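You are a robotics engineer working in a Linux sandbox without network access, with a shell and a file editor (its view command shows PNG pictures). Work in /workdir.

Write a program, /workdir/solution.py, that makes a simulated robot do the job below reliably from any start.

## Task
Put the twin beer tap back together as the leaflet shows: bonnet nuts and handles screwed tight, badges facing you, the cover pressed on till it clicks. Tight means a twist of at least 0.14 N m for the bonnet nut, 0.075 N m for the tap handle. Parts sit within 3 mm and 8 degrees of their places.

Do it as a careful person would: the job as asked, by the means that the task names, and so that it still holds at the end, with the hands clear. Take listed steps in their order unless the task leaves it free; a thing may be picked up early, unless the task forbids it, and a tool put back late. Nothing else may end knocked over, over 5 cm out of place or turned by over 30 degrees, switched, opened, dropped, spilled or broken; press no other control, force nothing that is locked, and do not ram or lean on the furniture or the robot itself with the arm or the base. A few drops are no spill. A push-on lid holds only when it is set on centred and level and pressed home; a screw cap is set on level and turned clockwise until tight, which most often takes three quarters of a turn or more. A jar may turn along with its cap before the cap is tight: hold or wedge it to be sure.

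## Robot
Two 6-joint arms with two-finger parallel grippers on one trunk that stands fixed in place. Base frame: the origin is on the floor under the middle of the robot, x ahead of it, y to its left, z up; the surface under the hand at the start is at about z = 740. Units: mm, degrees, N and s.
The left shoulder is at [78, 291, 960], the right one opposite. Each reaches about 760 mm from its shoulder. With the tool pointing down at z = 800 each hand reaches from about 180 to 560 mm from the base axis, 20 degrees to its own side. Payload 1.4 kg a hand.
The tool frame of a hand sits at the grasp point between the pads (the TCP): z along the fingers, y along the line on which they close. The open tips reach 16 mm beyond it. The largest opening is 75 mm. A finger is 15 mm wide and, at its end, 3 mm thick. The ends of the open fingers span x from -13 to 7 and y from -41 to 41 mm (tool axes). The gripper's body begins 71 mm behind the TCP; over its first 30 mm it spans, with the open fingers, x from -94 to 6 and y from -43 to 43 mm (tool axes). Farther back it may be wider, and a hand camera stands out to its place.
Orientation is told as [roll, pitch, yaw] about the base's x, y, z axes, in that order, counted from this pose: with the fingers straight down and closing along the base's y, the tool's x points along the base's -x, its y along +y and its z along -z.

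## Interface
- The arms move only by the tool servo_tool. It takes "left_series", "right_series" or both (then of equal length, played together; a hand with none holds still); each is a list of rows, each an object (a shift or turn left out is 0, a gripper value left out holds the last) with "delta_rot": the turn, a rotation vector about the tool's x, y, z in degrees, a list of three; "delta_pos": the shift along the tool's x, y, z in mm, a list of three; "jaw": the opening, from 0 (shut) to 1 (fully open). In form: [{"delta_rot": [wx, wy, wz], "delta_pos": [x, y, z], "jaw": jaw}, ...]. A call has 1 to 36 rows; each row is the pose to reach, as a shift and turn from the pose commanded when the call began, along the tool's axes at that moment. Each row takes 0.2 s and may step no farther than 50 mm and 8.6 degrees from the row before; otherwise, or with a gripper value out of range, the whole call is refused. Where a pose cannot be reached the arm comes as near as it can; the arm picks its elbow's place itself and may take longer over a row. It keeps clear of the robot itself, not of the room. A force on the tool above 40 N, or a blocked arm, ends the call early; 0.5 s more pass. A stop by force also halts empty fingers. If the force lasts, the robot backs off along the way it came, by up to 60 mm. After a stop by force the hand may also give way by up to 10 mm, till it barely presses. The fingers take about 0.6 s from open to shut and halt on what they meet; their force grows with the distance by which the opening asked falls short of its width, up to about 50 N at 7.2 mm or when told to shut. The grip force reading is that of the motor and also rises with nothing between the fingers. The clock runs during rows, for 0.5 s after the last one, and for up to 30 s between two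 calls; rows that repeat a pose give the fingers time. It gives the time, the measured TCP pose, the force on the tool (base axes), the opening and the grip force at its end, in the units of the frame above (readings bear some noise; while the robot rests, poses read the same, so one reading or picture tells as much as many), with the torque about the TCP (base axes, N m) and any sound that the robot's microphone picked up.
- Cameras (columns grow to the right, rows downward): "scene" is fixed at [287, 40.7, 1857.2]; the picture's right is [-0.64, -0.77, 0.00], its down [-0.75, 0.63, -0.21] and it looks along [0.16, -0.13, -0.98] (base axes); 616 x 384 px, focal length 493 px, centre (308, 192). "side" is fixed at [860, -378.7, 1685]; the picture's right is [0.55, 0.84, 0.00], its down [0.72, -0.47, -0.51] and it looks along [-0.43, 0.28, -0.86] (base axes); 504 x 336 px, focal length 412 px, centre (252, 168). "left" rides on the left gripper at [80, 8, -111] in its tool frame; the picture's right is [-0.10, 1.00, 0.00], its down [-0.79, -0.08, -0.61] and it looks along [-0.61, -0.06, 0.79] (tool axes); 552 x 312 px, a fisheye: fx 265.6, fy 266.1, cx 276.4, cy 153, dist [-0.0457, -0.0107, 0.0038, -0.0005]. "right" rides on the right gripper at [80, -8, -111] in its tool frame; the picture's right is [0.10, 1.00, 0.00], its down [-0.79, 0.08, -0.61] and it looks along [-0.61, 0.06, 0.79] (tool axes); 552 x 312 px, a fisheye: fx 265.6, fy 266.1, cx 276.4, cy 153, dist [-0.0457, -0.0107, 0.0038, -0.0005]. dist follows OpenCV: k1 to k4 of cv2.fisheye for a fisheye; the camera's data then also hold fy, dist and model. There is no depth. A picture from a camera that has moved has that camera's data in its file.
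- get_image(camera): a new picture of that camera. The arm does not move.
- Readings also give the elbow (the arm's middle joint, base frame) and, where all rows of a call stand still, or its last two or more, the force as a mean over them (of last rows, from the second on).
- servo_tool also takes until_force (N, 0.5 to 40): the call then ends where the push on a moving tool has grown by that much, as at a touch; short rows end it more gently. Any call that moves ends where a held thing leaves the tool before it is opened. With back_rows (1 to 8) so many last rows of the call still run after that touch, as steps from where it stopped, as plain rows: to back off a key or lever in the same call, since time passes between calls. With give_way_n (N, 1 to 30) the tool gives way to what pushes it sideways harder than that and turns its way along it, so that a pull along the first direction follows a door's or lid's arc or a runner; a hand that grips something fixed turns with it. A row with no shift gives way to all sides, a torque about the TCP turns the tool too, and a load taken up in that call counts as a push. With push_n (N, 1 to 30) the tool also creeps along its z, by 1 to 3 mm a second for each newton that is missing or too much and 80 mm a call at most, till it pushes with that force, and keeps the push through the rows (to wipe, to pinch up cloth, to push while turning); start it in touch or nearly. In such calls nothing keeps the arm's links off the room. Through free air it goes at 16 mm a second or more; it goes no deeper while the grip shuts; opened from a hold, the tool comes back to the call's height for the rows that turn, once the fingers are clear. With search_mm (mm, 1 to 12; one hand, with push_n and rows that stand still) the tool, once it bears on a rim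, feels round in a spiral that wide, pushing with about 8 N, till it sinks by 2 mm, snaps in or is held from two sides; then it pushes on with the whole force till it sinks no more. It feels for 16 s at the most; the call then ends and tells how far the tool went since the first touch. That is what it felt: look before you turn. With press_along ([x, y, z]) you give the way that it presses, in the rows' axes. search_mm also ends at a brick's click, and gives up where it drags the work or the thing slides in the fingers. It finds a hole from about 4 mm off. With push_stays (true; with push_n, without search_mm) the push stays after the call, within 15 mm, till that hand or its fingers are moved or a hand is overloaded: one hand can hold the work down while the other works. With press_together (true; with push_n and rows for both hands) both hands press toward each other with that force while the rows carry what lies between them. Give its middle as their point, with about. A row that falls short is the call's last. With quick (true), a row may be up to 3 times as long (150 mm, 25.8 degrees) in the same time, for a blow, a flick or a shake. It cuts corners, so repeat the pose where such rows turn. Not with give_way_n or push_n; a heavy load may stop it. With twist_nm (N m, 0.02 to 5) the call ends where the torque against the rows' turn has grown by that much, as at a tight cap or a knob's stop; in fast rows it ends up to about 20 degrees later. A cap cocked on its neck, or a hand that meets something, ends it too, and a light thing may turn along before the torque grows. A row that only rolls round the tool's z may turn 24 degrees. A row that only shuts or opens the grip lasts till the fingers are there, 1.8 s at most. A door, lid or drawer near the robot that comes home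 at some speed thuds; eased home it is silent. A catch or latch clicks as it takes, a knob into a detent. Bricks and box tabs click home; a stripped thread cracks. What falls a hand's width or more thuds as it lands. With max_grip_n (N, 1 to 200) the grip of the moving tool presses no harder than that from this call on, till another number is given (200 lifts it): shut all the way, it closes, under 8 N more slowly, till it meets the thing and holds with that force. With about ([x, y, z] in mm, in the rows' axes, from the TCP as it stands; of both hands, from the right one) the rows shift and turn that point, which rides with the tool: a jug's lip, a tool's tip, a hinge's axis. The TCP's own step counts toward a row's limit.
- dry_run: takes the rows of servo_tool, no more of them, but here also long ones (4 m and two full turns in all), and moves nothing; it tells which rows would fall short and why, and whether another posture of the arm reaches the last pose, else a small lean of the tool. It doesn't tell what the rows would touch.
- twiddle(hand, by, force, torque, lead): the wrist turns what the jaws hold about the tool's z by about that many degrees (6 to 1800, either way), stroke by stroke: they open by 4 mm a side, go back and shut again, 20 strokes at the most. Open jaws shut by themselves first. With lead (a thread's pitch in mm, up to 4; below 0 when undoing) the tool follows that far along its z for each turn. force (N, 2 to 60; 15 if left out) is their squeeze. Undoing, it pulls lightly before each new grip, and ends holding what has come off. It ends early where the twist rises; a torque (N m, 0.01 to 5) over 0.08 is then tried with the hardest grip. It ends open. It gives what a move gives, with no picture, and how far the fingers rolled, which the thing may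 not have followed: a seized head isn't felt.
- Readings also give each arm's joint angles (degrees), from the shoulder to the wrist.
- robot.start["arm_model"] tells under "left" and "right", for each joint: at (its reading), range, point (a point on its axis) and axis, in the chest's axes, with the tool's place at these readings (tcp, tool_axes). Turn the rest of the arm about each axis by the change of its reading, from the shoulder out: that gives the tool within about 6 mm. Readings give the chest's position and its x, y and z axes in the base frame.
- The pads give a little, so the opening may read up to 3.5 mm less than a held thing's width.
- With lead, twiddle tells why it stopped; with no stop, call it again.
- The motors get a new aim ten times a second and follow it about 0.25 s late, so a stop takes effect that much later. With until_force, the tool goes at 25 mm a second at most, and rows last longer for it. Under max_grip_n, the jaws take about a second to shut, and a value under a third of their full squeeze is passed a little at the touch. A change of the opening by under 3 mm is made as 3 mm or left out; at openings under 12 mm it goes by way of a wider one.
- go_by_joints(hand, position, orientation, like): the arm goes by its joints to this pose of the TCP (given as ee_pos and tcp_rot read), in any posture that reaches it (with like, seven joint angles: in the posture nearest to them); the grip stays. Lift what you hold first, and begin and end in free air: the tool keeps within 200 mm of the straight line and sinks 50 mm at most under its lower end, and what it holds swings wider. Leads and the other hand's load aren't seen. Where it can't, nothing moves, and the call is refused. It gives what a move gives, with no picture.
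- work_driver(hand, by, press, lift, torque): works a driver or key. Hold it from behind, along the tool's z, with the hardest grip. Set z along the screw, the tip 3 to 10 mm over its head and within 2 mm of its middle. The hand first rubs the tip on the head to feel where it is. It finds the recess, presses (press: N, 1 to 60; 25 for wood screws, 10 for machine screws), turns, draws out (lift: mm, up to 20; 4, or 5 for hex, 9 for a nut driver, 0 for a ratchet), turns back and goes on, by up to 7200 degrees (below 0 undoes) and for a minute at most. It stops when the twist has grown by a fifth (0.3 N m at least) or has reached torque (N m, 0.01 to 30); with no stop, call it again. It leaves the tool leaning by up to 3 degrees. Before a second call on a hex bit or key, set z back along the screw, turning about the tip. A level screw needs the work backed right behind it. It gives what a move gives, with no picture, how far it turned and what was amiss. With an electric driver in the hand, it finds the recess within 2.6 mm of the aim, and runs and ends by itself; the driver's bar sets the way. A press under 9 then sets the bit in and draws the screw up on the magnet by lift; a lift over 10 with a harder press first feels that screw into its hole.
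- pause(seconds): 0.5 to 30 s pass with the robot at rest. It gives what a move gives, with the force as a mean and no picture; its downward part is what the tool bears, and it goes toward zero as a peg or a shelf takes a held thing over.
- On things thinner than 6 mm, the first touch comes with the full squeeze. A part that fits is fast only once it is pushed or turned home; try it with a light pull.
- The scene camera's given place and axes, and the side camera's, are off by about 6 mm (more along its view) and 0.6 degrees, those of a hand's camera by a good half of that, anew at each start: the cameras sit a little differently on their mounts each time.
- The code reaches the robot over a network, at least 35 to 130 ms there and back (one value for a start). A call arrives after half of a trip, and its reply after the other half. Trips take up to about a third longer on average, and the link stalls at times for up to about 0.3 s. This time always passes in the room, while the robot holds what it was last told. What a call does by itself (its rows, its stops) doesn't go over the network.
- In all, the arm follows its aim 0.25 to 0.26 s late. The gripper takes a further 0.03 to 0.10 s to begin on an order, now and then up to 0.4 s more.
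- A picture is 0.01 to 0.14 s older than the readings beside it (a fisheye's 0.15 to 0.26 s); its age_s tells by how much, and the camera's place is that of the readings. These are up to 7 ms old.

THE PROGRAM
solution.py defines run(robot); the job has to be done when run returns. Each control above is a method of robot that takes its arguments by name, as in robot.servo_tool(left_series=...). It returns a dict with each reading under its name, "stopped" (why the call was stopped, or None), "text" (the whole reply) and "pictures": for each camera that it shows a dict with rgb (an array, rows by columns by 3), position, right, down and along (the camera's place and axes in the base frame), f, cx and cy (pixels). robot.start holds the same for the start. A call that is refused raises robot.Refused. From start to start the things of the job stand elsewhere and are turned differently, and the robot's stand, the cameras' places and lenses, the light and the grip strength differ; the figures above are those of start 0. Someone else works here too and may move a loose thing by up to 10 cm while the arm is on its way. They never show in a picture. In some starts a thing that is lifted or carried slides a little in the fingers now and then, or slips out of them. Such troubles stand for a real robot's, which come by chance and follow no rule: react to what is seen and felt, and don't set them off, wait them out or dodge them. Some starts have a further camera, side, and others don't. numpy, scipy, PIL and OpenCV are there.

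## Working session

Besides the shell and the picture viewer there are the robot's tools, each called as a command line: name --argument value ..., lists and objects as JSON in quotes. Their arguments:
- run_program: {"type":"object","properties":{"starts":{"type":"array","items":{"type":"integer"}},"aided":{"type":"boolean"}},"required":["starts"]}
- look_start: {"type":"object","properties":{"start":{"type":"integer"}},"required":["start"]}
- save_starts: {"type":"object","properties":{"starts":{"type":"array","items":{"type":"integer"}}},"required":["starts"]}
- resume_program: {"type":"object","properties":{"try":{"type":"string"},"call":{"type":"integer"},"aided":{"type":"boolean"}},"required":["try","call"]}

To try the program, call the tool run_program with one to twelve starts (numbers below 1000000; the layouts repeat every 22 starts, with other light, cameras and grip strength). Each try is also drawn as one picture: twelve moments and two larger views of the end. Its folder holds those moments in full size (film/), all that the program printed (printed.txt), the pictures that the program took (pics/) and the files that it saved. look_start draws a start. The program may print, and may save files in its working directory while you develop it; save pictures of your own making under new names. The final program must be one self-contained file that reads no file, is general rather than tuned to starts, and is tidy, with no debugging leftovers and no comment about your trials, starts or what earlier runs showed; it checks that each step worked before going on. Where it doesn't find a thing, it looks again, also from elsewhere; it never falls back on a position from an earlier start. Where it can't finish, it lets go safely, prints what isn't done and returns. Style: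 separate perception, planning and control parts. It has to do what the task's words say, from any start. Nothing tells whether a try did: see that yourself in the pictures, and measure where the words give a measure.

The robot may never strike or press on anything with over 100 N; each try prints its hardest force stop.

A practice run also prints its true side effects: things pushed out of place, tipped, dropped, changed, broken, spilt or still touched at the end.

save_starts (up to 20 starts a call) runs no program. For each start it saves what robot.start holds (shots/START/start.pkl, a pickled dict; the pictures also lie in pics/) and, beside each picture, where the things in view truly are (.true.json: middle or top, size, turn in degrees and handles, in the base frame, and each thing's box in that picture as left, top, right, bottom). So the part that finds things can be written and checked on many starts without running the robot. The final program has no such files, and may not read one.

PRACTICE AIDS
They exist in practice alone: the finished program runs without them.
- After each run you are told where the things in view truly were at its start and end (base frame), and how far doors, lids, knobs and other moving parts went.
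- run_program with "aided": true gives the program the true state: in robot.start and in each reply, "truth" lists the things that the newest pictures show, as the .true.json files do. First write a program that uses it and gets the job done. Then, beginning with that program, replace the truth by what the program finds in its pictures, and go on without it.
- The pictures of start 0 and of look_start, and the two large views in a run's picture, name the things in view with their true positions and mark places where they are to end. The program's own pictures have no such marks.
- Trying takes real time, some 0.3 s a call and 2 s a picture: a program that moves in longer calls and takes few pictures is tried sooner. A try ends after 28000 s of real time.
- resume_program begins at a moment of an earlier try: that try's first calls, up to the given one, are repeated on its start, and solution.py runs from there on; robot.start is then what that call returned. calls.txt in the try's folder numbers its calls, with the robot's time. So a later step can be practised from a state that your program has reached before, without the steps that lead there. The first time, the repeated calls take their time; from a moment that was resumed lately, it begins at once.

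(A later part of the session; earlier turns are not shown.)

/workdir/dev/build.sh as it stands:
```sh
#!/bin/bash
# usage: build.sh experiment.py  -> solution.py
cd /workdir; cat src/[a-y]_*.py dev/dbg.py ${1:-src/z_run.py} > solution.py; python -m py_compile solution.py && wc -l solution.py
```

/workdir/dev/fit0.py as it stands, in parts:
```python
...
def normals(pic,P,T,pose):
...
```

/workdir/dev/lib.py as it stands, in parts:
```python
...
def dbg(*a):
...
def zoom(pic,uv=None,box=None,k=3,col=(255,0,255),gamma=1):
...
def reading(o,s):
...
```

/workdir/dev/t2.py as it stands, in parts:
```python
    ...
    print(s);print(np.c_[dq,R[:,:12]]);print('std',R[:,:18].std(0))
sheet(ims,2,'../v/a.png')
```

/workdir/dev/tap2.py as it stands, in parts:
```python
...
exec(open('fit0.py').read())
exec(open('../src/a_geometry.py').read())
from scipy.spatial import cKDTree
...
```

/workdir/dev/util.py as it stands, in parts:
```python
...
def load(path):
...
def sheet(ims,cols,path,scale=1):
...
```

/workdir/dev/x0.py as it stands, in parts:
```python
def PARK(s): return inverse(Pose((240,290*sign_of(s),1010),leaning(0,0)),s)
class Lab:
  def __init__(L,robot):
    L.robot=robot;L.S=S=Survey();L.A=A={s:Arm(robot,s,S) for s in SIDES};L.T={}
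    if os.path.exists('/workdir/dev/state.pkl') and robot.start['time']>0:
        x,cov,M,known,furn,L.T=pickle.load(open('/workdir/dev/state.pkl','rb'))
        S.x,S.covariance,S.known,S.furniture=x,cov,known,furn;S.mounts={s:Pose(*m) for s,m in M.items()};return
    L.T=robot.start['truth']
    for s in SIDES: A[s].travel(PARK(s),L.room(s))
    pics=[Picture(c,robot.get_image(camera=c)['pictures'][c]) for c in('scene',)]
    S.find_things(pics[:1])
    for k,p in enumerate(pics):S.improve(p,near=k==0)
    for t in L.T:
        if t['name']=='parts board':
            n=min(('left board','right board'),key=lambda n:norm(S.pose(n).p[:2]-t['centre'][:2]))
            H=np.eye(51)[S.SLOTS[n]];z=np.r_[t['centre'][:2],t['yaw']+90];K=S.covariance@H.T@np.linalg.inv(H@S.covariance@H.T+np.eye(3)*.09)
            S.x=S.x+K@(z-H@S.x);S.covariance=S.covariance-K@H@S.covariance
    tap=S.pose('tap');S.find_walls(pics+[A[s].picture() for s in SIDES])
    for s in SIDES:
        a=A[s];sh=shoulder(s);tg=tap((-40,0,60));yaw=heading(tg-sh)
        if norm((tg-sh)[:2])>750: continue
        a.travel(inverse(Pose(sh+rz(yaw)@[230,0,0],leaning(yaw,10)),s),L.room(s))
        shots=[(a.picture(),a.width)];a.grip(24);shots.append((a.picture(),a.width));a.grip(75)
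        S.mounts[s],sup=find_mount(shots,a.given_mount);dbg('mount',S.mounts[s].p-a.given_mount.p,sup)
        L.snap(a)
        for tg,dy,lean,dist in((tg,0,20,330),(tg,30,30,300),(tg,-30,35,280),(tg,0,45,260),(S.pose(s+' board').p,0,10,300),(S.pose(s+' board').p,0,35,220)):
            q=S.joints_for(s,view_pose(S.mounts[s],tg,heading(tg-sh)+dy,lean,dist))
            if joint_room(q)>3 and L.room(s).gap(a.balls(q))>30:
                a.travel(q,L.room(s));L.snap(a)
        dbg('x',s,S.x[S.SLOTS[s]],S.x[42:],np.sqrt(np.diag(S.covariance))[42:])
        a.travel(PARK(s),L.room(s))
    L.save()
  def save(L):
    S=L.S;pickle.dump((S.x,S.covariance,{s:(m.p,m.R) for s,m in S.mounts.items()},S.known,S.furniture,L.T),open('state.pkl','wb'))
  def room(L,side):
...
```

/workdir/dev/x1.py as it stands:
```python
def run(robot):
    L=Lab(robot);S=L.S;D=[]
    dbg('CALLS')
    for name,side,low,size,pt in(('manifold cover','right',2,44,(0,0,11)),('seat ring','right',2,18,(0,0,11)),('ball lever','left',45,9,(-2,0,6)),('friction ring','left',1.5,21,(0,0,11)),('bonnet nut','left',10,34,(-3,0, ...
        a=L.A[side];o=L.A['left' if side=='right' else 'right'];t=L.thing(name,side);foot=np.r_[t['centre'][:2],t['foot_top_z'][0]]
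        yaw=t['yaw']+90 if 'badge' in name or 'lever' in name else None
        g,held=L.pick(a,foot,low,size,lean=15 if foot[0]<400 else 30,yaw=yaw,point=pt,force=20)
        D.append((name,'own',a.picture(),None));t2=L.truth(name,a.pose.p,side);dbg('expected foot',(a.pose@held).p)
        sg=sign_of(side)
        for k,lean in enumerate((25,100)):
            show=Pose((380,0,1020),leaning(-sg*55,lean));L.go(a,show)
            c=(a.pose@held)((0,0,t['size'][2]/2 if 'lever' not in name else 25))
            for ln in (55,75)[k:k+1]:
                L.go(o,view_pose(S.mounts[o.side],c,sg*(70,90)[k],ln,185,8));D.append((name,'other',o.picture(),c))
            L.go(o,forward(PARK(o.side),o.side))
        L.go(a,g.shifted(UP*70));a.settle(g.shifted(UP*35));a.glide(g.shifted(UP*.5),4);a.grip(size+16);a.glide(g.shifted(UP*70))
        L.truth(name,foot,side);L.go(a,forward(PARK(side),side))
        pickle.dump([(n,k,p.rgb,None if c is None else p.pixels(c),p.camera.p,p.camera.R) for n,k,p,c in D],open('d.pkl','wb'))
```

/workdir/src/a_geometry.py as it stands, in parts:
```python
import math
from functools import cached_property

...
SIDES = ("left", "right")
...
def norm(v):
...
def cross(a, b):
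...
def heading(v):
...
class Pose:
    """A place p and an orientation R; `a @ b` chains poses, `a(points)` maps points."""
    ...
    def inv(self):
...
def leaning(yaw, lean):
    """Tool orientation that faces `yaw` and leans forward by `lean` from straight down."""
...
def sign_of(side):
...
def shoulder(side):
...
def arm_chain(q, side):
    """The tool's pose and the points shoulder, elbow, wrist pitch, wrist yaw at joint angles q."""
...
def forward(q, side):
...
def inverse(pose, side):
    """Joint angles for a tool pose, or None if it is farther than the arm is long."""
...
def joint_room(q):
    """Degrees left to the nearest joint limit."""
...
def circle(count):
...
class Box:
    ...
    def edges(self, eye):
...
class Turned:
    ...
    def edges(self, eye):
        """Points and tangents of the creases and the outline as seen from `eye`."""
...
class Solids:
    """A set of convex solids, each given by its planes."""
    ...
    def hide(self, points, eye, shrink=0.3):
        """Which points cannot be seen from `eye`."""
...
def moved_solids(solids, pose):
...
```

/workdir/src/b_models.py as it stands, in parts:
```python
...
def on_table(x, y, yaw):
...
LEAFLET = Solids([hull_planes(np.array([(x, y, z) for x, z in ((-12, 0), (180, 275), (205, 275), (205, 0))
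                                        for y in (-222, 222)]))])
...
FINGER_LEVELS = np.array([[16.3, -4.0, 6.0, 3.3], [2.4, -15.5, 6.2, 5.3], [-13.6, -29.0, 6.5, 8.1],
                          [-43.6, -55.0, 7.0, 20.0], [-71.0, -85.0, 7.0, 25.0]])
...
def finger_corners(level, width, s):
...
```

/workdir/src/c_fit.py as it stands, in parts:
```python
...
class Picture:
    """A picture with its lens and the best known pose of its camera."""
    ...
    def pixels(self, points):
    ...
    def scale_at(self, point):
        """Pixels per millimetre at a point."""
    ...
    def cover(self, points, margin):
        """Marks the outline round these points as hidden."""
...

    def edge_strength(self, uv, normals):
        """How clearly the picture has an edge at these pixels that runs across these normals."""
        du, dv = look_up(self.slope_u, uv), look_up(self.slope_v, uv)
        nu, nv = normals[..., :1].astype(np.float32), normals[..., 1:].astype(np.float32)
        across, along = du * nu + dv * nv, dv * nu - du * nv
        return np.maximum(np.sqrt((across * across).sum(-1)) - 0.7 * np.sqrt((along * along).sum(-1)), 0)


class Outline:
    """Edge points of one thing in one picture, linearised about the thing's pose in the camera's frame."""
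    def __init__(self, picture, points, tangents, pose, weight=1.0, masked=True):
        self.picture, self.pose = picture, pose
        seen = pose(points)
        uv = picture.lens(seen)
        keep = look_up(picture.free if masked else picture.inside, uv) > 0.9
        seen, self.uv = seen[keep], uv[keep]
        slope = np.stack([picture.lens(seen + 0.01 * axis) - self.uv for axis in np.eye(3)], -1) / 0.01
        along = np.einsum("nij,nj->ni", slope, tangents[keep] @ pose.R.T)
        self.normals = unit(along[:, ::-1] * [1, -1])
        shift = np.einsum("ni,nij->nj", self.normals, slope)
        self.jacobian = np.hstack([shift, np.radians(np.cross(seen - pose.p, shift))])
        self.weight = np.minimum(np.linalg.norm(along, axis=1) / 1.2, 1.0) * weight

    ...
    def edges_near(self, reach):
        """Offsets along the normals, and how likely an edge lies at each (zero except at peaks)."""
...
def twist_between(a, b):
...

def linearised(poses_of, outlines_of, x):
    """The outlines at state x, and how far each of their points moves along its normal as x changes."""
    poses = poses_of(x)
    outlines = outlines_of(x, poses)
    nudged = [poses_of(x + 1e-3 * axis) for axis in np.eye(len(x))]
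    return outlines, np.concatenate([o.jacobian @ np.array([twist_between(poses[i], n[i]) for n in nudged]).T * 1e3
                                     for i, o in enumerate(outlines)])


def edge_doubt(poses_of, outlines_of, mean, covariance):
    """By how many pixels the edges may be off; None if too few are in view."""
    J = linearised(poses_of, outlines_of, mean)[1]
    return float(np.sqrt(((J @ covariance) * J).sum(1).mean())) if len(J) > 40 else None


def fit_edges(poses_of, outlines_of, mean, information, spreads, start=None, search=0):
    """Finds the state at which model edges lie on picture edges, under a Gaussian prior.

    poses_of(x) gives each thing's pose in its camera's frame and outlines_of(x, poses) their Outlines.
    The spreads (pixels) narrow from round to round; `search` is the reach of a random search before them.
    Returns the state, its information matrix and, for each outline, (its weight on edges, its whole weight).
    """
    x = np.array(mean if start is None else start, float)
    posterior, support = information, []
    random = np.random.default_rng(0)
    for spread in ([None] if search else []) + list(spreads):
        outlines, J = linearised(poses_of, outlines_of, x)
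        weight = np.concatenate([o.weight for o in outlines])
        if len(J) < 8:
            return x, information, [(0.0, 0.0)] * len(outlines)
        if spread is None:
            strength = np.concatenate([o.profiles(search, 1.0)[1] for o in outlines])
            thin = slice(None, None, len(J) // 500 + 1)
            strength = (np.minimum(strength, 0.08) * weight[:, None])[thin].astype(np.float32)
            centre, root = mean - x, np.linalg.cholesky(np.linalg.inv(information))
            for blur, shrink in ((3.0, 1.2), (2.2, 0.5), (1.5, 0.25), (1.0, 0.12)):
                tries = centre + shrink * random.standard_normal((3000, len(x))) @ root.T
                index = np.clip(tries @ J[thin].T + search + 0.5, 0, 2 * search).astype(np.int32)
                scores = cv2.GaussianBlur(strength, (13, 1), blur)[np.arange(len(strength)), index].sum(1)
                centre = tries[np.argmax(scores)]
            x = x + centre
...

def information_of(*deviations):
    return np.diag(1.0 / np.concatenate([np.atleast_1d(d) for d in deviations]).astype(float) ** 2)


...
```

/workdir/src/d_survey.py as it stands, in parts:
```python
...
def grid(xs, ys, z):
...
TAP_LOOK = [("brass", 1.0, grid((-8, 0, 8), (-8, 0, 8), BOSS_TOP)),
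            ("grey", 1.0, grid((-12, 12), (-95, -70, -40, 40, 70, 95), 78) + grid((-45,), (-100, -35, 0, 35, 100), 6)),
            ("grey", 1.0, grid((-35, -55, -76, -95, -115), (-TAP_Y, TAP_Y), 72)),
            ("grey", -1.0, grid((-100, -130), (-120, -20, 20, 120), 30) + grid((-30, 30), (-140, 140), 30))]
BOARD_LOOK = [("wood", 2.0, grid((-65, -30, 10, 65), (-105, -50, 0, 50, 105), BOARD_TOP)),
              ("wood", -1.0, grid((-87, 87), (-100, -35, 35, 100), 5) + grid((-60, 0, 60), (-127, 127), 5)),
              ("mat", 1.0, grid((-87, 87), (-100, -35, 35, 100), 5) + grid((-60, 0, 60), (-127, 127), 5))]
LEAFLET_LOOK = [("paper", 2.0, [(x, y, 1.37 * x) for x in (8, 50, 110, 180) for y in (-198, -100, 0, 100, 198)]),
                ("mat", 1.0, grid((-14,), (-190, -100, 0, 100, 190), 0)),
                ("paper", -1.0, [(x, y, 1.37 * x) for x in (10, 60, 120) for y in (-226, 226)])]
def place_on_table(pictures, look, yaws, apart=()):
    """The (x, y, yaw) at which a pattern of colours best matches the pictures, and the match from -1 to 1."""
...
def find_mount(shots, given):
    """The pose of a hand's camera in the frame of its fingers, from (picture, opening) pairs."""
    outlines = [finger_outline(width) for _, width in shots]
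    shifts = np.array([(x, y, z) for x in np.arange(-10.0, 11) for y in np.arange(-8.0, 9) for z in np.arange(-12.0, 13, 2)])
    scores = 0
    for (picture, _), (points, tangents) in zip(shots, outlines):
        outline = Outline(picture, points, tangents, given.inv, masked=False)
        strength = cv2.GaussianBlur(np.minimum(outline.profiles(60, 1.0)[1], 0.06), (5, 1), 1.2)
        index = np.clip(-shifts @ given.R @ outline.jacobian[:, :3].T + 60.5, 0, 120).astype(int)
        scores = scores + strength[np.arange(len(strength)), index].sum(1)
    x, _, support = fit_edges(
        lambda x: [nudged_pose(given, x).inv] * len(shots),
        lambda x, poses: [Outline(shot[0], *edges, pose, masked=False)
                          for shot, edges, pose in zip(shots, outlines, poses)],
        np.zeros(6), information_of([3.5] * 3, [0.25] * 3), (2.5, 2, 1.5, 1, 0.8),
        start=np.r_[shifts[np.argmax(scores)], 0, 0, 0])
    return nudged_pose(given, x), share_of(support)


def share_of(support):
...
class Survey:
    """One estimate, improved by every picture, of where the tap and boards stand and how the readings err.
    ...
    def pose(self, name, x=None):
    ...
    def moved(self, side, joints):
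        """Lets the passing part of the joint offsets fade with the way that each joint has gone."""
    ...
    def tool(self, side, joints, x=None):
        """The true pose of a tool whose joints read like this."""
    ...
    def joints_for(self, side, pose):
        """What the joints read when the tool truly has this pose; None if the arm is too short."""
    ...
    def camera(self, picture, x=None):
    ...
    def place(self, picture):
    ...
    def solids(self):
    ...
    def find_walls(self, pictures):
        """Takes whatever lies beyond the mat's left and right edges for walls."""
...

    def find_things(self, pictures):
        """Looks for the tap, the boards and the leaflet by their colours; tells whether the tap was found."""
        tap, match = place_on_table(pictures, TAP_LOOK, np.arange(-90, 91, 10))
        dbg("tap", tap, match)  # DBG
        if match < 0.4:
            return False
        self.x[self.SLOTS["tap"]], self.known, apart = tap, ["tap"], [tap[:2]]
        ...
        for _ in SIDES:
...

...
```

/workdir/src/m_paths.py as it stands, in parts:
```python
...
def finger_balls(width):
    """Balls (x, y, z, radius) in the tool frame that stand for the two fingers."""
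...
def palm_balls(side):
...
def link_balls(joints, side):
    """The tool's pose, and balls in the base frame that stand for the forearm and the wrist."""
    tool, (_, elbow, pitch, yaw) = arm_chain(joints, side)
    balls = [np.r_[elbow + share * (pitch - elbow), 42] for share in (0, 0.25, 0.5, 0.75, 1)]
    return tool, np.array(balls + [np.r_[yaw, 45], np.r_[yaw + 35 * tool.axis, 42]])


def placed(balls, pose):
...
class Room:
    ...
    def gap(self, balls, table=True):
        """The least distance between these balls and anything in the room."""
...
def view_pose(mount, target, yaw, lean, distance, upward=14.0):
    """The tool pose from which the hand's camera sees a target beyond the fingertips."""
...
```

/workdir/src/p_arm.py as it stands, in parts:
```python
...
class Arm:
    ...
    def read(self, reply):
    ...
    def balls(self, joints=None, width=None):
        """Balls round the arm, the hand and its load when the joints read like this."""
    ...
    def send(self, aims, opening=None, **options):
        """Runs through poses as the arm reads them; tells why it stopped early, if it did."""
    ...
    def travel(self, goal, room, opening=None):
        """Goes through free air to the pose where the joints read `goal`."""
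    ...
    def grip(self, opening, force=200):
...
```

View /workdir/v/a.png

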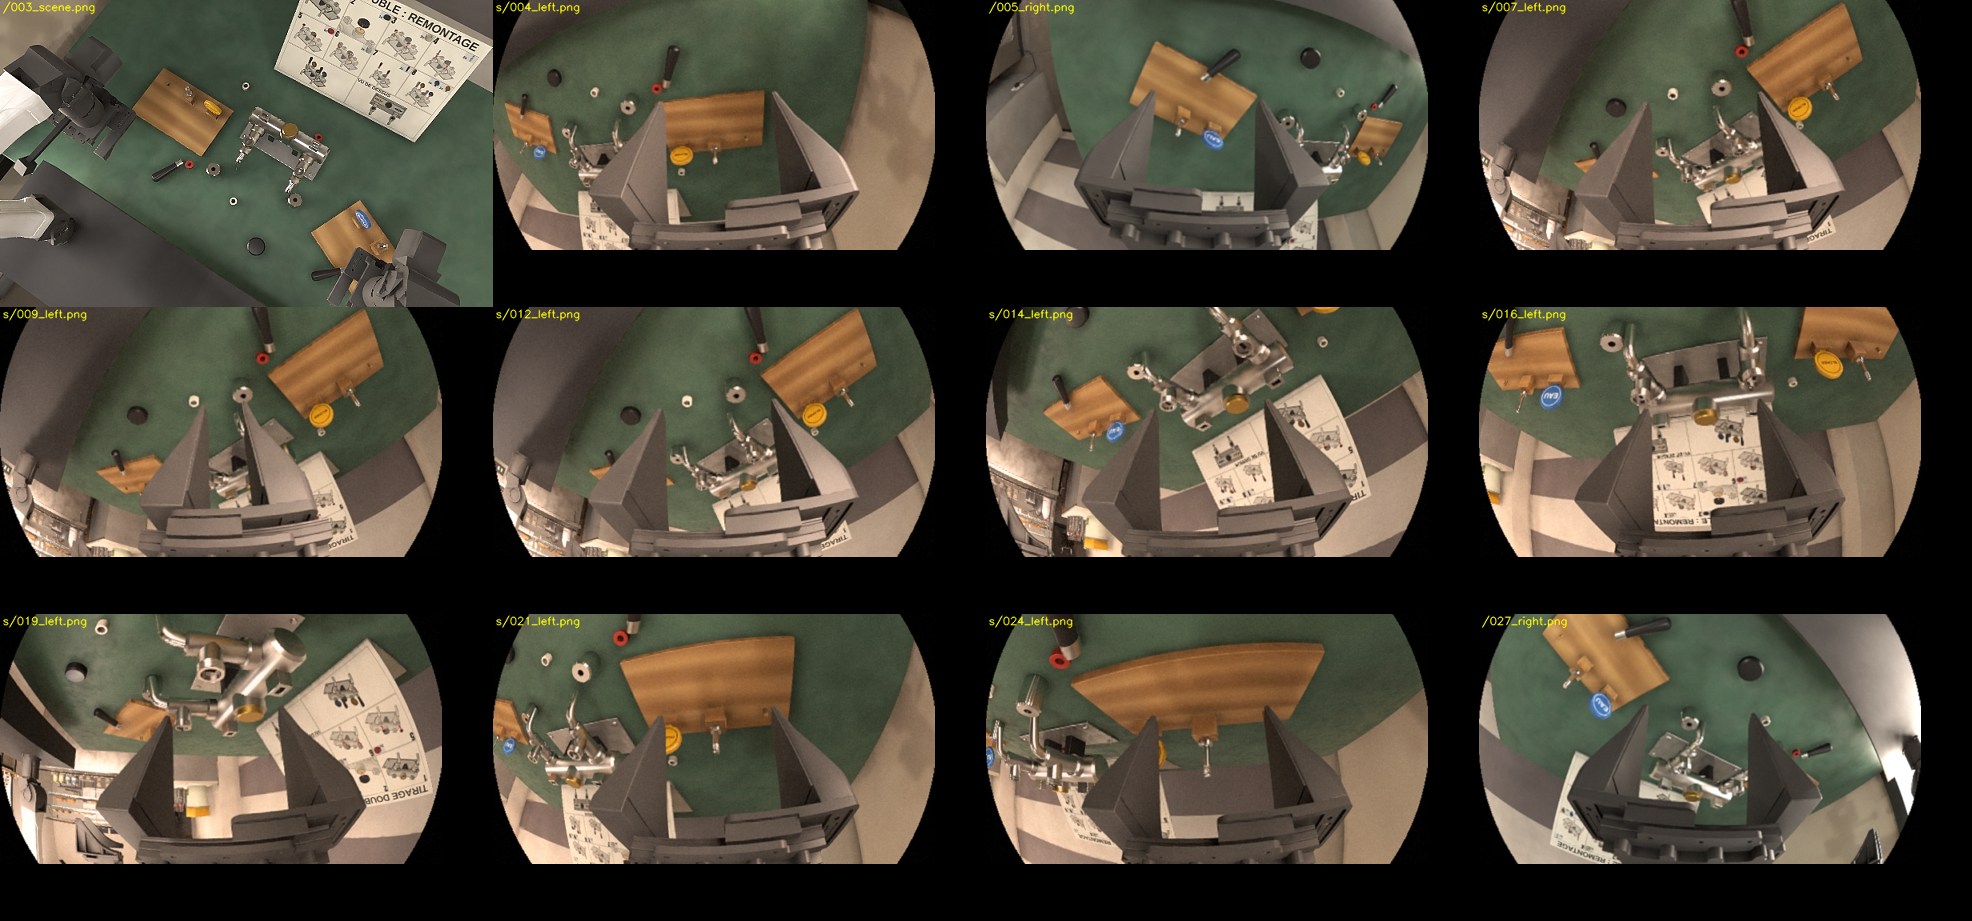

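```bash
cd /workdir/src; python - <<'E'
s=open('c_fit.py').read()
s=s.replace('''    def edge_strength(self, uv, normals):''','''    def cover_balls(self, balls):
        for ball, uv in zip(balls, self.pixels(balls[:, :3])):
            if (ball[:3] - self.camera.p) @ self.camera.axis > ball[3] and np.abs(uv).max() < 3000:
                cv2.circle(self.free, tuple(uv.round().astype(int)), round((ball[3] + 18) * self.scale_at(ball[:3])), 0, -1)

    def edge_maps(self, blur):
        """For each of eight directions, how much more edge there is near each pixel than farther round it."""
        maps = []
        for nu, nv, _ in circle(16)[:8].astype(np.float32):
            across, along = self.slope_u * nu + self.slope_v * nv, self.slope_v * nu - self.slope_u * nv
            strength = np.sqrt(np.einsum("ijk,ijk->ij", across, across)) - np.sqrt(np.einsum("ijk,ijk->ij", along, along))
            strength = np.clip(strength, 0, 0.06)
            maps.append((cv2.GaussianBlur(strength, (0, 0), blur) - cv2.blur(strength, (25, 25))) * self.free)
        return np.array(maps)

    def edge_strength(self, uv, normals):''')
s=s.replace('''        shift = np.einsum("ni,nij->nj", self.normals, slope)
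        self.jacobian = np.hstack([shift, np.radians(np.cross(seen - pose.p, shift))])
''','''        self.jacobian = np.concatenate([slope, np.radians(np.cross((seen - pose.p)[:, None], slope))], 2)
''')
i=s.index('def linearised');j=s.index('def information_of')
s=s[:i]+'''def linearised(poses_of, outlines_of, x):
    """The outlines at state x, and how the pixels of each move as x changes."""
    poses = poses_of(x)
    outlines = outlines_of(x, poses)
    nudged = [poses_of(x + 1e-3 * axis) for axis in np.eye(len(x))]
    return outlines, [o.jacobian @ np.array([twist_between(poses[i], n[i]) for n in nudged]).T * 1e3
                      for i, o in enumerate(outlines)]


def edge_doubt(poses_of, outlines_of, mean, covariance):
    """By how many pixels the edges may be off; None if too few are in view."""
    J = np.concatenate(linearised(poses_of, outlines_of, mean)[1]).reshape(-1, len(mean))
    return float(np.sqrt(((J @ covariance) * J).sum(1).mean())) if len(J) > 80 else None


def search_edges(poses_of, outlines_of, mean, covariance):
    """A state near which model edges lie on picture edges, found by random tries that narrow down."""
    random, root = np.random.default_rng(0), np.linalg.cholesky(covariance)
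    x, best = np.array(mean, float), np.zeros((1, len(mean)))
    for blur, shrink, count in ((3.5, 1.1, 6000), (2.5, 0.4, 3000), (1.8, 0.2, 2000), (1.2, 0.08, 2000)):
        outlines, slopes = linearised(poses_of, outlines_of, x)
        tries = best[random.integers(len(best), size=count)] + shrink * random.standard_normal((count, len(x)))
        steps, scores = (mean - x + tries @ root.T).astype(np.float32), -0.004 * (tries ** 2).sum(1)
        maps = {o.picture: None for o in outlines if len(o.uv)}
        maps = {picture: picture.edge_maps(blur) for picture in maps}
        thin = slice(None, None, sum(len(o.uv) for o in outlines) // 700 + 1)
        for o, J in zip(outlines, slopes):
            if len(o.uv):
                direction = np.round(np.arctan2(o.normals[thin, 1], o.normals[thin, 0]) * 8 / np.pi).astype(int) % 8
                u, v = (np.clip(steps @ J[thin, k].T.astype(np.float32) + np.float32(o.uv[thin, k] + 0.5), 0,
                                o.picture.free.shape[1 - k] - 1).astype(np.int32) for k in (0, 1))
                scores += maps[o.picture][direction, v, u] @ o.weight[thin]
        best = tries[np.argsort(-scores)[:8]]
        x = mean + root @ best[0]
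    return x


def fit_edges(poses_of, outlines_of, mean, information, spreads, start=None):
    """Finds the state at which model edges lie on picture edges, under a Gaussian prior.

    poses_of(x) gives each thing's pose in its camera's frame and outlines_of(x, poses) their Outlines.
    The spreads (pixels) narrow from round to round.
    Returns the state, its information matrix and, for each outline, (its weight on edges, its whole weight).
    """
    x = np.array(mean if start is None else start, float)
    posterior, support = information, []
    for spread in spreads:
        outlines, slopes = linearised(poses_of, outlines_of, x)
        J = np.concatenate([np.einsum("ni,nij->nj", o.normals, slope) for o, slope in zip(outlines, slopes)])
        weight = np.concatenate([o.weight for o in outlines])
        if len(J) < 8:
            return x, information, [(0.0, 0.0)] * len(outlines)
        offsets, likely = (np.concatenate(part) for part in zip(*(o.edges_near(2.5 * spread + 1) for o in outlines)))
        step = np.zeros(len(x))
        for _ in range(6):
            share = likely * np.exp(-0.5 * ((offsets - (J @ step)[:, None]) / spread) ** 2)
            total = share.sum(1)
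            found = total / (total + 0.15)
            pull = found * weight / spread ** 2 / 3
            posterior = information + J.T @ (J * pull[:, None])
            target = (share * offsets).sum(1) / (total + 1e-9)
            step = np.linalg.solve(posterior, J.T @ (pull * target) + information @ (mean - x))
        x = x + step
        ends = np.cumsum([len(o.uv) for o in outlines])[:-1]
        support = [(float(a @ b), float(b.sum())) for a, b in zip(np.split(found, ends), np.split(weight, ends))]
    return x, posterior, support


'''+s[j:]
open('c_fit.py','w').write(s)

s=open('d_survey.py').read()
s=s.replace("index = np.clip(-shifts @ given.R @ outline.jacobian[:, :3].T + 60.5, 0, 120).astype(int)","across = np.einsum(\"ni,nij->jn\", outline.normals, outline.jacobian[..., :3])\n        index = np.clip(-shifts @ given.R @ across + 60.5, 0, 120).astype(int)")
i=s.index('    def find_things')
s=s[:i]+'''    def find_tap(self, pictures):
        """Looks for the tap and the leaflet by their colours; tells whether the tap was found."""
        tap, match = place_on_table(pictures, TAP_LOOK, np.arange(-90, 91, 10))
        dbg("tap", tap, match)  # DBG
        if match > 0.4:
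            self.reset("tap", tap, [15, 15, 3])
        return match > 0.4

    def find_others(self, pictures):
        """Looks for the boards, the leaflet and the walls."""
        tap = self.x[self.SLOTS["tap"]]
        apart, yaws = [tap[:2]], tap[2] + np.arange(-50, 51, 10)
        self.known = ["tap"]
        for _ in SIDES:
            board, match = place_on_table(pictures, BOARD_LOOK, yaws, apart)
            name = "left board" if self.pose("tap").inv(np.r_[board[:2], 0])[1] > 0 else "right board"
            dbg(name, board, match)  # DBG
            if match > 0.45 and name not in self.known:
                self.reset(name, board, [6, 6, 2.5])
            apart.append(board[:2])
        leaflet, match = place_on_table(pictures, LEAFLET_LOOK, yaws)
        dbg("leaflet", leaflet, match)  # DBG
        if match > 0.3:
            self.furniture["leaflet"] = moved_solids(LEAFLET.list, on_table(*leaflet))
        self.find_walls(pictures)

    def reset(self, name, place, deviations):
        slot = self.SLOTS[name]
        self.x[slot], self.covariance[slot], self.covariance[:, slot] = place, 0, 0
        self.covariance[slot, slot] = np.diag(np.square(deviations))
        self.known += [name] * (name not in self.known)

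    def _problem(self, pictures, names, others=()):
        blockers = Solids(self.solids() + list(others))

        def poses_of(x):
            views = [self.camera(picture, x).inv for picture in pictures]
            return [view @ self.pose(name, x) for view in views for name in names]

        def outlines_of(x, poses):
            found = []
            for (picture, name), seen in zip(itertools.product(pictures, names), poses):
                points, tangents = self.SHAPES[name].edges(seen, np.zeros(3))
                keep = ~blockers.hide(self.pose(name)(points), self.pose(name)(seen.inv.p), 1.0)
                found.append(Outline(picture, points[keep], tangents[keep], seen))
            return found

        return poses_of, outlines_of

    def align(self, pictures):
        """Brings the estimate near the truth by matching the tap in several pictures at once; gives the fit."""
        problem, prior = self._problem(pictures, ["tap"]), np.linalg.inv(self.covariance)
        start = search_edges(*problem, self.x, self.covariance)
        x, information, support = fit_edges(*problem, self.x, prior, (3.0, 2.0, 1.5, 1.2), start)
        dbg("align", [p.name for p in pictures], np.round(support).tolist(), share_of(support))  # DBG
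        if share_of(support) > 0.5:
            self.x, self.covariance = x, np.linalg.inv(0.98 * prior + 0.02 * information)
        return share_of(support)

    def improve(self, picture, names=("tap",), others=()):
        """Fits these things to a picture, in which the solids `others` may hide them; gives the fit."""
        if picture.name in SIDES:
            self.moved(picture.name, picture.joints)
        problem = self._problem([picture], names, others)
        doubt = edge_doubt(*problem, self.x, self.covariance)
        if doubt is None:
            return 0.0
        start = search_edges(*problem, self.x, self.covariance) if doubt > 3 else None
        x, information, support = fit_edges(*problem, self.x, np.linalg.inv(self.covariance), (3, 2, 1.4, 1, 0.8), start)
        dbg("improve", picture.name, "doubt %.1f" % doubt, np.round(support).tolist(), "%.2f" % share_of(support))  # DBG
        good = [name for name, (found, whole) in zip(names, support) if found >= 0.4 * whole]
        if len(good) < len(names):
            return self.improve(picture, good, others) if good else 0.0
        self.x, self.covariance = x, np.linalg.inv(information)
        self.place(picture)
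        return share_of(support)
'''
open('d_survey.py','w').write(s)
s=open('a_geometry.py').read().replace('import math\n','import itertools\nimport math\n',1)
open('a_geometry.py','w').write(s)
s=open('m_paths.py').read()
s=s.replace("tool, (_, elbow, pitch, yaw) = arm_chain(joints, side)","tool, (root, elbow, pitch, yaw) = arm_chain(joints, side)").replace("for share in (0, 0.25, 0.5, 0.75, 1)]\n","for share in (0, 0.25, 0.5, 0.75, 1)]\n    balls += [np.r_[root + share * (elbow - root), 40] for share in (0.5, 0.75)]\n")
open('m_paths.py','w').write(s)
E
cd ../dev; cat >> lib.py <<'E'
def runpics(folder,s):
    d=start(s);gm={k:reading(d,k).inv@Picture(k,d['pictures'][k]).given for k in SIDES};out=[]
    for f in sorted(glob.glob(folder+'/pics/*.png')):
        n=f[:-4].split('_')[-1];p=Picture(n,load(f));p.no=int(os.path.basename(f).split('_')[0])
        if n in SIDES: p.joints=inverse(p.given@gm[n].inv,n)
        out.append(p)
    return out,gm
def blank(p,w=75):
    for s in (1,-1): p.cover(p.tool([c for l in FINGER_LEVELS for c in finger_corners(l,w,s)]),3)
    p.cover(p.tool(grid(np.linspace(-94, 8, 5), np.linspace(-60, 60, 9), -62)), 3)
E
cat > t4.py <<'E'
from lib import *
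P,gm=runpics('../runs/009_start3',3);N={p.no:p for p in P}
S=Survey();S.mounts=dict(gm);sc=N[3]
for s,k in(('left',4),('right',5)):
    q=N[k].joints;t,b=link_balls(q,s);sc.cover_balls(np.r_[b,placed(np.r_[palm_balls(s),finger_balls(75)],t)])
t0=time.time()
S.find_tap([sc]);S.align([sc]);S.improve(sc);S.find_others([sc]);allp=[sc]
for s,a,b,ks in(('left',7,9,(12,14,16,19,21,24)),('right',27,30,(32,34,37,39,42,44))):
    S.mounts[s],sup=find_mount([(N[a],75),(N[b],24)],gm[s]);print(S.mounts[s].p-gm[s].p,sup)
    pics=[N[k] for k in ks]
    for p in pics:S.place(p);blank(p)
    S.align(pics[:4]);print(time.time()-t0)
    for p in pics:S.improve(p)
    allp+=pics;print(S.x[S.SLOTS[s]],S.x[42:])
for p in allp:S.place(p)
S.find_others(allp[::2]);print(time.time()-t0)
for p in allp:S.improve(p,S.known)
print(S.x[:15],S.x[15:30],S.x[42:],np.sqrt(np.diag(S.covariance))[42:],time.time()-t0,sep='\n')
for p in allp:S.place(p)
sheet([zoom(p,[(p.pixels(S.pose(n)(S.SHAPES[n].edges(S.pose(n),p.camera.p)[0])),(255,0,255)) for n in S.known],k=1.2)*cv2.resize(.6+.4*p.free,None,fx=1.2,fy=1.2)[:int(p.rgb.shape[0]*1.2),:int(p.rgb.shape[1]*1.2),None] for p in allp[:1]+allp[2::3]+allp[6:7]],3,'../v/a.png')
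E
python t4.py
```

```text
tap [540.61  -3.95   0.66] 0.9922190308570862
align ['scene'] [[243.0, 310.0]] 0.7849778844947041
improve scene doubt 1.6 [[222.0, 311.0]] 0.71
left board [461.32 270.59  -0.41] 0.9164482951164246
right board [ 385.36 -317.29  -25.58] 0.4737556576728821
leaflet [694.73 -89.19   2.03] 0.8905017375946045
wall 1 [650.]
wall -1 []
[-2.81 -2.    3.41] 0.7481827390113438
align ['left', 'left', 'left', 'left'] [[129.0, 193.0], [330.0, 467.0], [306.0, 434.0], [336.0, 492.0]] 0.6944263763686997
1.6411371231079102
improve left doubt 1.3 [[114.0, 196.0]] 0.58
improve left doubt 2.0 [[299.0, 470.0]] 0.64
improve left doubt 2.3 [[275.0, 443.0]] 0.62
improve left doubt 2.4 [[295.0, 488.0]] 0.60
improve left doubt 1.9 [[197.0, 306.0]] 0.64
improve left doubt 1.4 [[187.0, 318.0]] 0.59
[ 0.41  0.39 -0.26  0.16  2.24 -0.99  0.19 -0.08 -0.09 -0.04 -0.19 -0.01 -0.61 -0.36  0.25] [ 535.1    -7.12    0.26  461.32  270.59   -0.41  385.36 -317.29  -25.58]
[ 0.15 -0.03 -4.68] 0.7539786600464099
align ['right', 'right', 'right', 'right'] [[96.0, 145.0], [256.0, 375.0], [269.0, 406.0], [318.0, 457.0]] 0.6788347521919469
2.8550422191619873
improve right doubt 1.2 [[90.0, 146.0]] 0.61
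improve right doubt 1.9 [[220.0, 375.0]] 0.59
improve right doubt 2.2 [[227.0, 405.0]] 0.56
improve right doubt 2.4 [[282.0, 459.0]] 0.61
improve right doubt 1.9 [[172.0, 275.0]] 0.63
improve right doubt 1.3 [[177.0, 285.0]] 0.62
[ 0.07  0.47 -0.11  1.05  1.02  1.23  0.09  0.03  0.01  0.09 -0.12  0.16 -1.36  0.28  1.77] [ 531.72  -10.48   -0.27  461.32  270.59   -0.41  385.36 -317.29  -25.58]
left board [461.99 266.03  -1.67] 0.7253404855728149
right board [ 379.99 -319.72  -25.04] 0.6252500414848328
leaflet [698.85 -83.55  -0.33] 0.644150972366333
wall 1 [650.]
wall -1 [650.]
5.800600290298462
improve scene doubt 1.9 [[221.0, 311.0], [68.0, 93.0], [46.0, 66.0]] 0.71
improve left doubt 1.7 [[112.0, 195.0], [53.0, 104.0], [4.0, 7.0]] 0.55
improve left doubt 1.6 [[299.0, 470.0], [4.0, 5.0], [45.0, 88.0]] 0.62
improve left doubt 2.0 [[276.0, 442.0], [43.0, 78.0], [50.0, 90.0]] 0.60
improve left doubt 2.1 [[295.0, 489.0], [0.0, 0.0], [18.0, 29.0]] 0.61
improve left doubt 1.8 [[198.0, 305.0], [77.0, 133.0], [17.0, 35.0]] 0.62
improve left doubt 1.4 [[186.0, 318.0], [99.0, 144.0], [1.0, 4.0]] 0.61
improve left doubt 1.4 [[186.0, 318.0], [99.0, 144.0]] 0.62
improve right doubt 1.6 [[90.0, 149.0], [2.0, 3.0], [53.0, 100.0]] 0.58
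improve right doubt 1.5 [[219.0, 375.0], [47.0, 78.0], [2.0, 3.0]] 0.59
improve right doubt 1.9 [[228.0, 406.0], [11.0, 20.0], [0.0, 0.0]] 0.56
improve right doubt 2.0 [[283.0, 460.0], [61.0, 98.0], [37.0, 67.0]] 0.61
improve right doubt 1.7 [[175.0, 275.0], [16.0, 37.0], [77.0, 142.0]] 0.59
improve right doubt 1.3 [[179.0, 286.0], [10.0, 19.0], [99.0, 154.0]] 0.63
[ 1.   -0.08  0.38 -0.03  2.22 -1.05  0.04 -0.13 -0.04  0.02 -0.23  0.07 -0.06 -0.56 -0.07]
[ 0.12  0.18  0.14  1.18  1.08  1.39  0.17  0.06 -0.04  0.13 -0.07  0.3  -0.42  0.8   1.18]
[ 529.27  -11.33   -0.45  456.97  266.76   -1.68  375.47 -316.96  -25.92]
[0.86 1.42 0.16 1.14 1.24 0.2  1.22 1.03 0.21]
7.110442161560059
```

View /workdir/v/a.png

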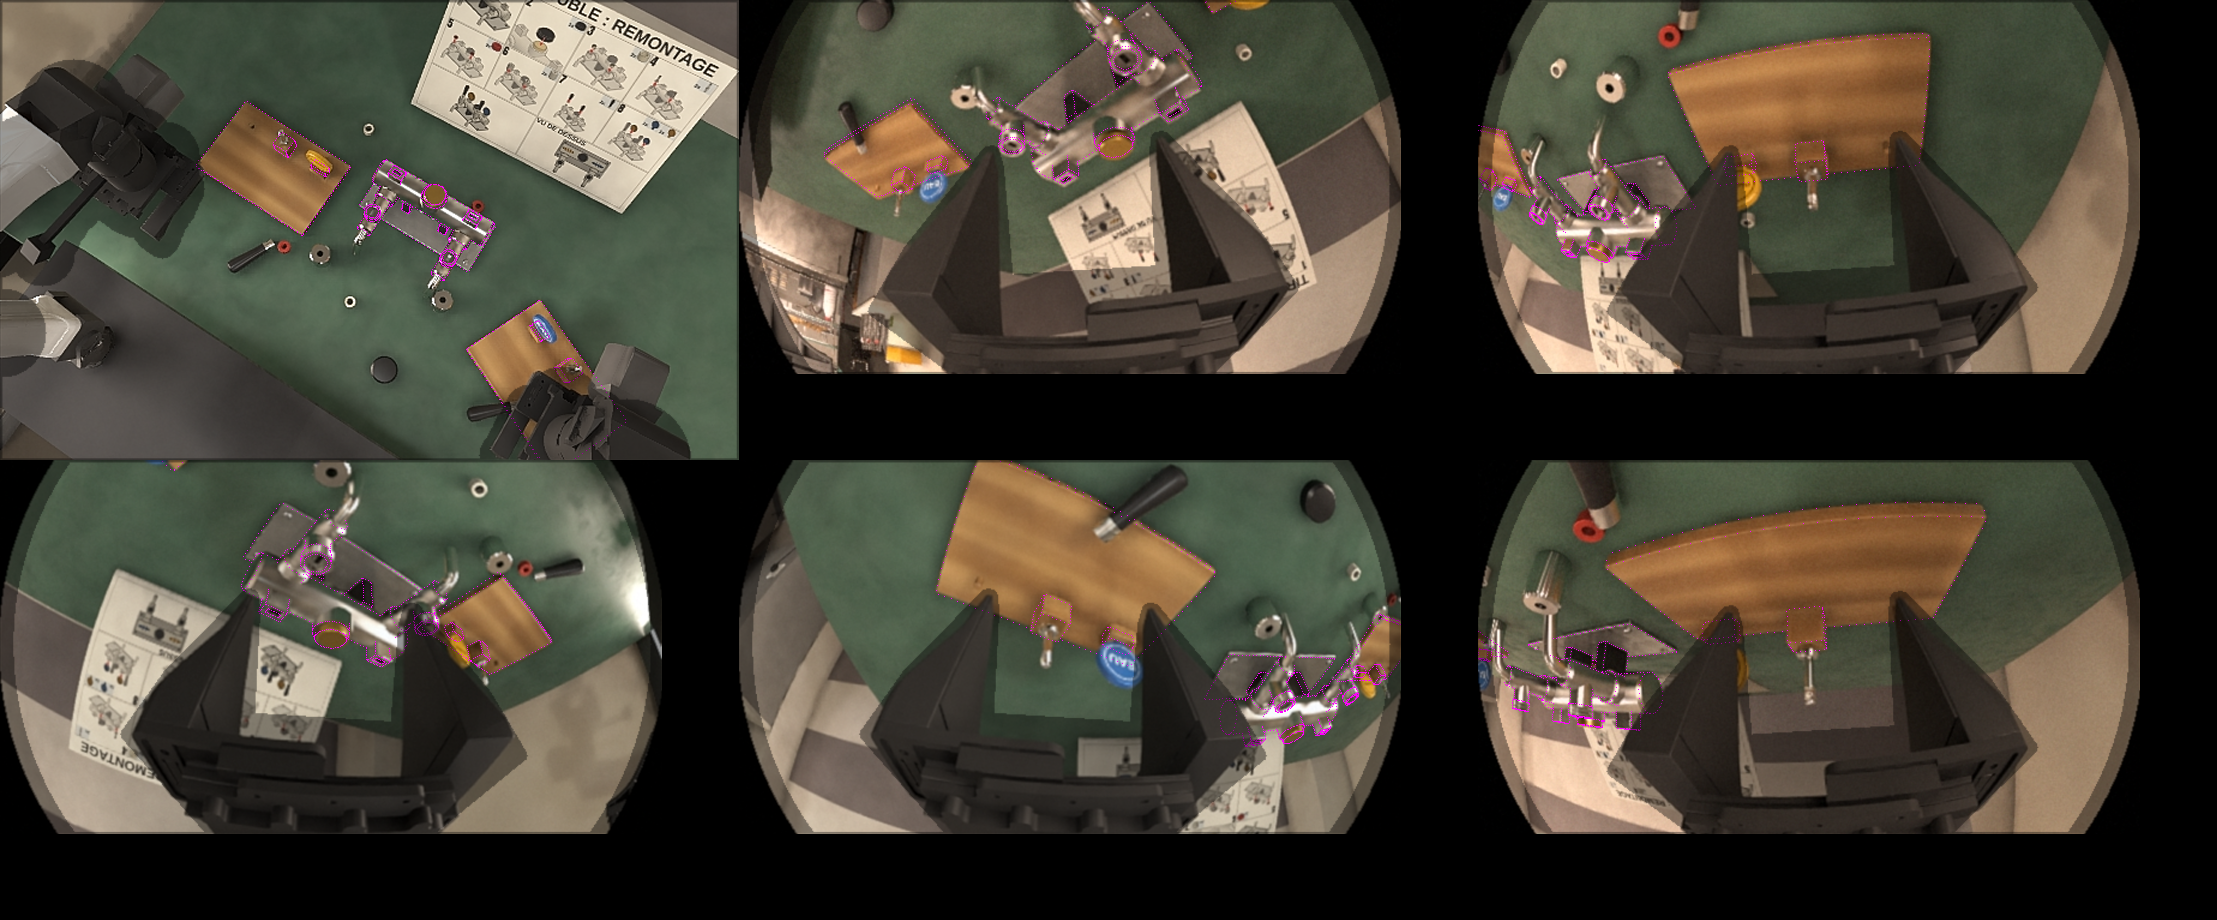

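```bash
cd /workdir/dev; python - <<'E'
s=open('x0.py').read()
i=s.index("    pics=[Picture(c,robot");j=s.index("    L.save()")
s=s[:i]+'''    sc=L.fixed('scene')
    S.find_tap([sc]);S.align([sc]);S.improve(sc);S.find_others([sc]+[A[s].picture() for s in SIDES]);allp=[sc]
    tap=S.pose('tap')
    for s in SIDES:
        a=A[s];sh=shoulder(s);tg=tap((-40,0,60));yaw=heading(tg-sh)
        if norm((tg-sh)[:2])>750: continue
        shots=[(a.picture(),a.width)];a.grip(24);shots.append((a.picture(),a.width));a.grip(75)
        S.mounts[s],sup=find_mount(shots,a.given_mount);dbg('mount',S.mounts[s].p-a.given_mount.p,sup)
        pics=[];bd=tap((-90,270*sign_of(s),0))
        for tg,dy,lean,dist in((bd,0,10,330),(tg,0,20,330),(tg,30,30,300),(tg,-30,35,280),(tg,0,45,260),(tg,0,10,260),(bd,0,35,250)):
            q=S.joints_for(s,view_pose(S.mounts[s],tg,heading(tg-sh)+dy,lean,dist))
            if joint_room(q)>3 and L.room(s).gap(a.balls(q))>30:
                a.travel(q,L.room(s));pics.append(a.picture())
        S.align(pics[:4])
        for p in pics:S.improve(p)
        allp+=pics
        a.travel(PARK(s),L.room(s))
    for p in allp:S.place(p)
    S.find_others(allp[::2])
    for p in allp:S.improve(p,S.known)
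    dbg('before truth',S.x[42:])
    for t in L.T:
        if t['name']=='parts board':
            n=min(('left board','right board'),key=lambda n:norm(S.pose(n).p[:2]-t['centre'][:2]))
            H=np.eye(51)[S.SLOTS[n]];z=np.r_[t['centre'][:2],t['yaw']+90];K=S.covariance@H.T@np.linalg.inv(H@S.covariance@H.T+np.eye(3)*.09)
            S.x=S.x+K@(z-H@S.x);S.covariance=S.covariance-K@H@S.covariance
    dbg('x',S.x[:15],S.x[15:30],S.x[42:])
'''+s[j:]
s=s.replace("  def save(L):","""  def fixed(L,c):
    p=Picture(c,L.robot.get_image(camera=c)['pictures'][c]);L.S.place(p)
    for a in L.A.values():p.cover_balls(a.balls())
    return p
  def save(L):""")
open('x0.py','w').write(s)
s=open('../src/m_paths.py').read()
s=s.replace("[np.r_[yaw, 45], np.r_[yaw + 35 * tool.axis, 42]]","[np.r_[yaw, 45], np.r_[yaw + 0.5 * (yaw - pitch), 42], np.r_[yaw + 35 * tool.axis, 42]]")
open('../src/m_paths.py','w').write(s)
s=open('x1.py').read()
s=s.replace("('manifold cover','right',2,44,(0,0,11)),('seat ring','right',2,18,(0,0,11)),","").replace("('friction ring','left',1.5,21,(0,0,11)),('bonnet nut','left'","('bonnet nut','right'")
s=s.replace("    for name,side","""    a=L.A['left'];q0=S.joints_for('left',Pose((430,60,900),leaning(-30,30)));a.travel(q0,L.room('left'))
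    for rep in range(2):
      a.send([forward(q0-k*np.ones(6)*(1-2*rep),'left') for k in(2,2,1.5,1,.5,.2,0,0)])
      for k in range(10):
        q=q0+(1-2*rep)*.08*(k+1);a.send([forward(q,'left')]*2);dbg('CREEP',a.joints-q)
    for rep in range(6):
      a.send([forward(q0-k*np.ones(6),'left') for k in(1.5,1.5,1.5,1.2,1,.8,.6,.5,.4,.3,.2,.1,0,0)]);dbg('SLOW',a.joints-q0,a.reading.p-a.aim.p)
    for name,side""")
open('x1.py','w').write(s)
E
cat x0.py x1.py > x.py; ./build.sh dev/x.py
```

```text
1167 solution.py
```

run_program --starts '[3]' --aided true

```text
start 3: the program ran to its end; ended at 276 s after 149 calls; force stops 2, the hardest at 41 N; side effects: none; picture: runs/010_start3/film.png
truly, at the start (base frame, mm): seat ring middle [608.0, 162.0, 746.0], turned 105.0 degrees; ball lever middle [498.0, 267.0, 788.0], turned -91.0 degrees; friction ring middle [347.0, 169.0, 744.0], turned 82.0 degrees; beer badge middle [496.0, 192.0, 783.0], turned -91.0 degrees; seat ring middle [327.0, 22.0, 746.0], turned 138.0 degrees; ball lever middle [417.0, -335.0, 788.0], turned -115.0 degrees; friction ring middle [586.0, -77.0, 744.0], turned 100.0 degrees; water badge middle [450.0, -267.0, 783.0], turned -115.0 degrees; bonnet nut middle [365.0, 105.0, 757.0], turned 31.0 degrees; tap handle middle [303.0, 207.0, 751.0], turned -25.0 degrees; bonnet nut middle [407.0, -107.0, 757.0], turned -2.0 degrees; tap handle middle [301.0, -265.0, 756.0], turned -140.0 degrees; manifold cover middle [262.0, -84.0, 747.0], turned -165.0 degrees; parts board middle [458.0, 267.0, 759.0], turned -91.0 degrees; parts board middle [381.0, -317.0, 759.0], turned -115.0 degrees
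truly, at the end (base frame, mm): seat ring middle [608.0, 162.0, 746.0], turned 105.0 degrees; ball lever middle [498.0, 266.0, 788.0], turned -92.0 degrees; friction ring middle [347.0, 169.0, 744.0], turned 82.0 degrees; beer badge middle [496.0, 192.0, 783.0], turned -91.0 degrees; seat ring middle [327.0, 22.0, 746.0], turned 138.0 degrees; ball lever middle [417.0, -335.0, 788.0], turned -115.0 degrees; friction ring middle [586.0, -77.0, 744.0], turned 100.0 degrees; water badge middle [450.0, -267.0, 783.0], turned -115.0 degrees; bonnet nut middle [365.0, 105.0, 757.0], turned 31.0 degrees; tap handle middle [303.0, 207.0, 751.0], turned -25.0 degrees; bonnet nut middle [409.0, -110.0, 757.0], turned -2.0 degrees; tap handle middle [301.0, -265.0, 756.0], turned -140.0 degrees; manifold cover middle [262.0, -84.0, 747.0], turned -165.0 degrees; parts board middle [381.0, -317.0, 759.0], turned -115.0 degrees; parts board middle [458.0, 267.0, 759.0], turned -91.0 degrees
```

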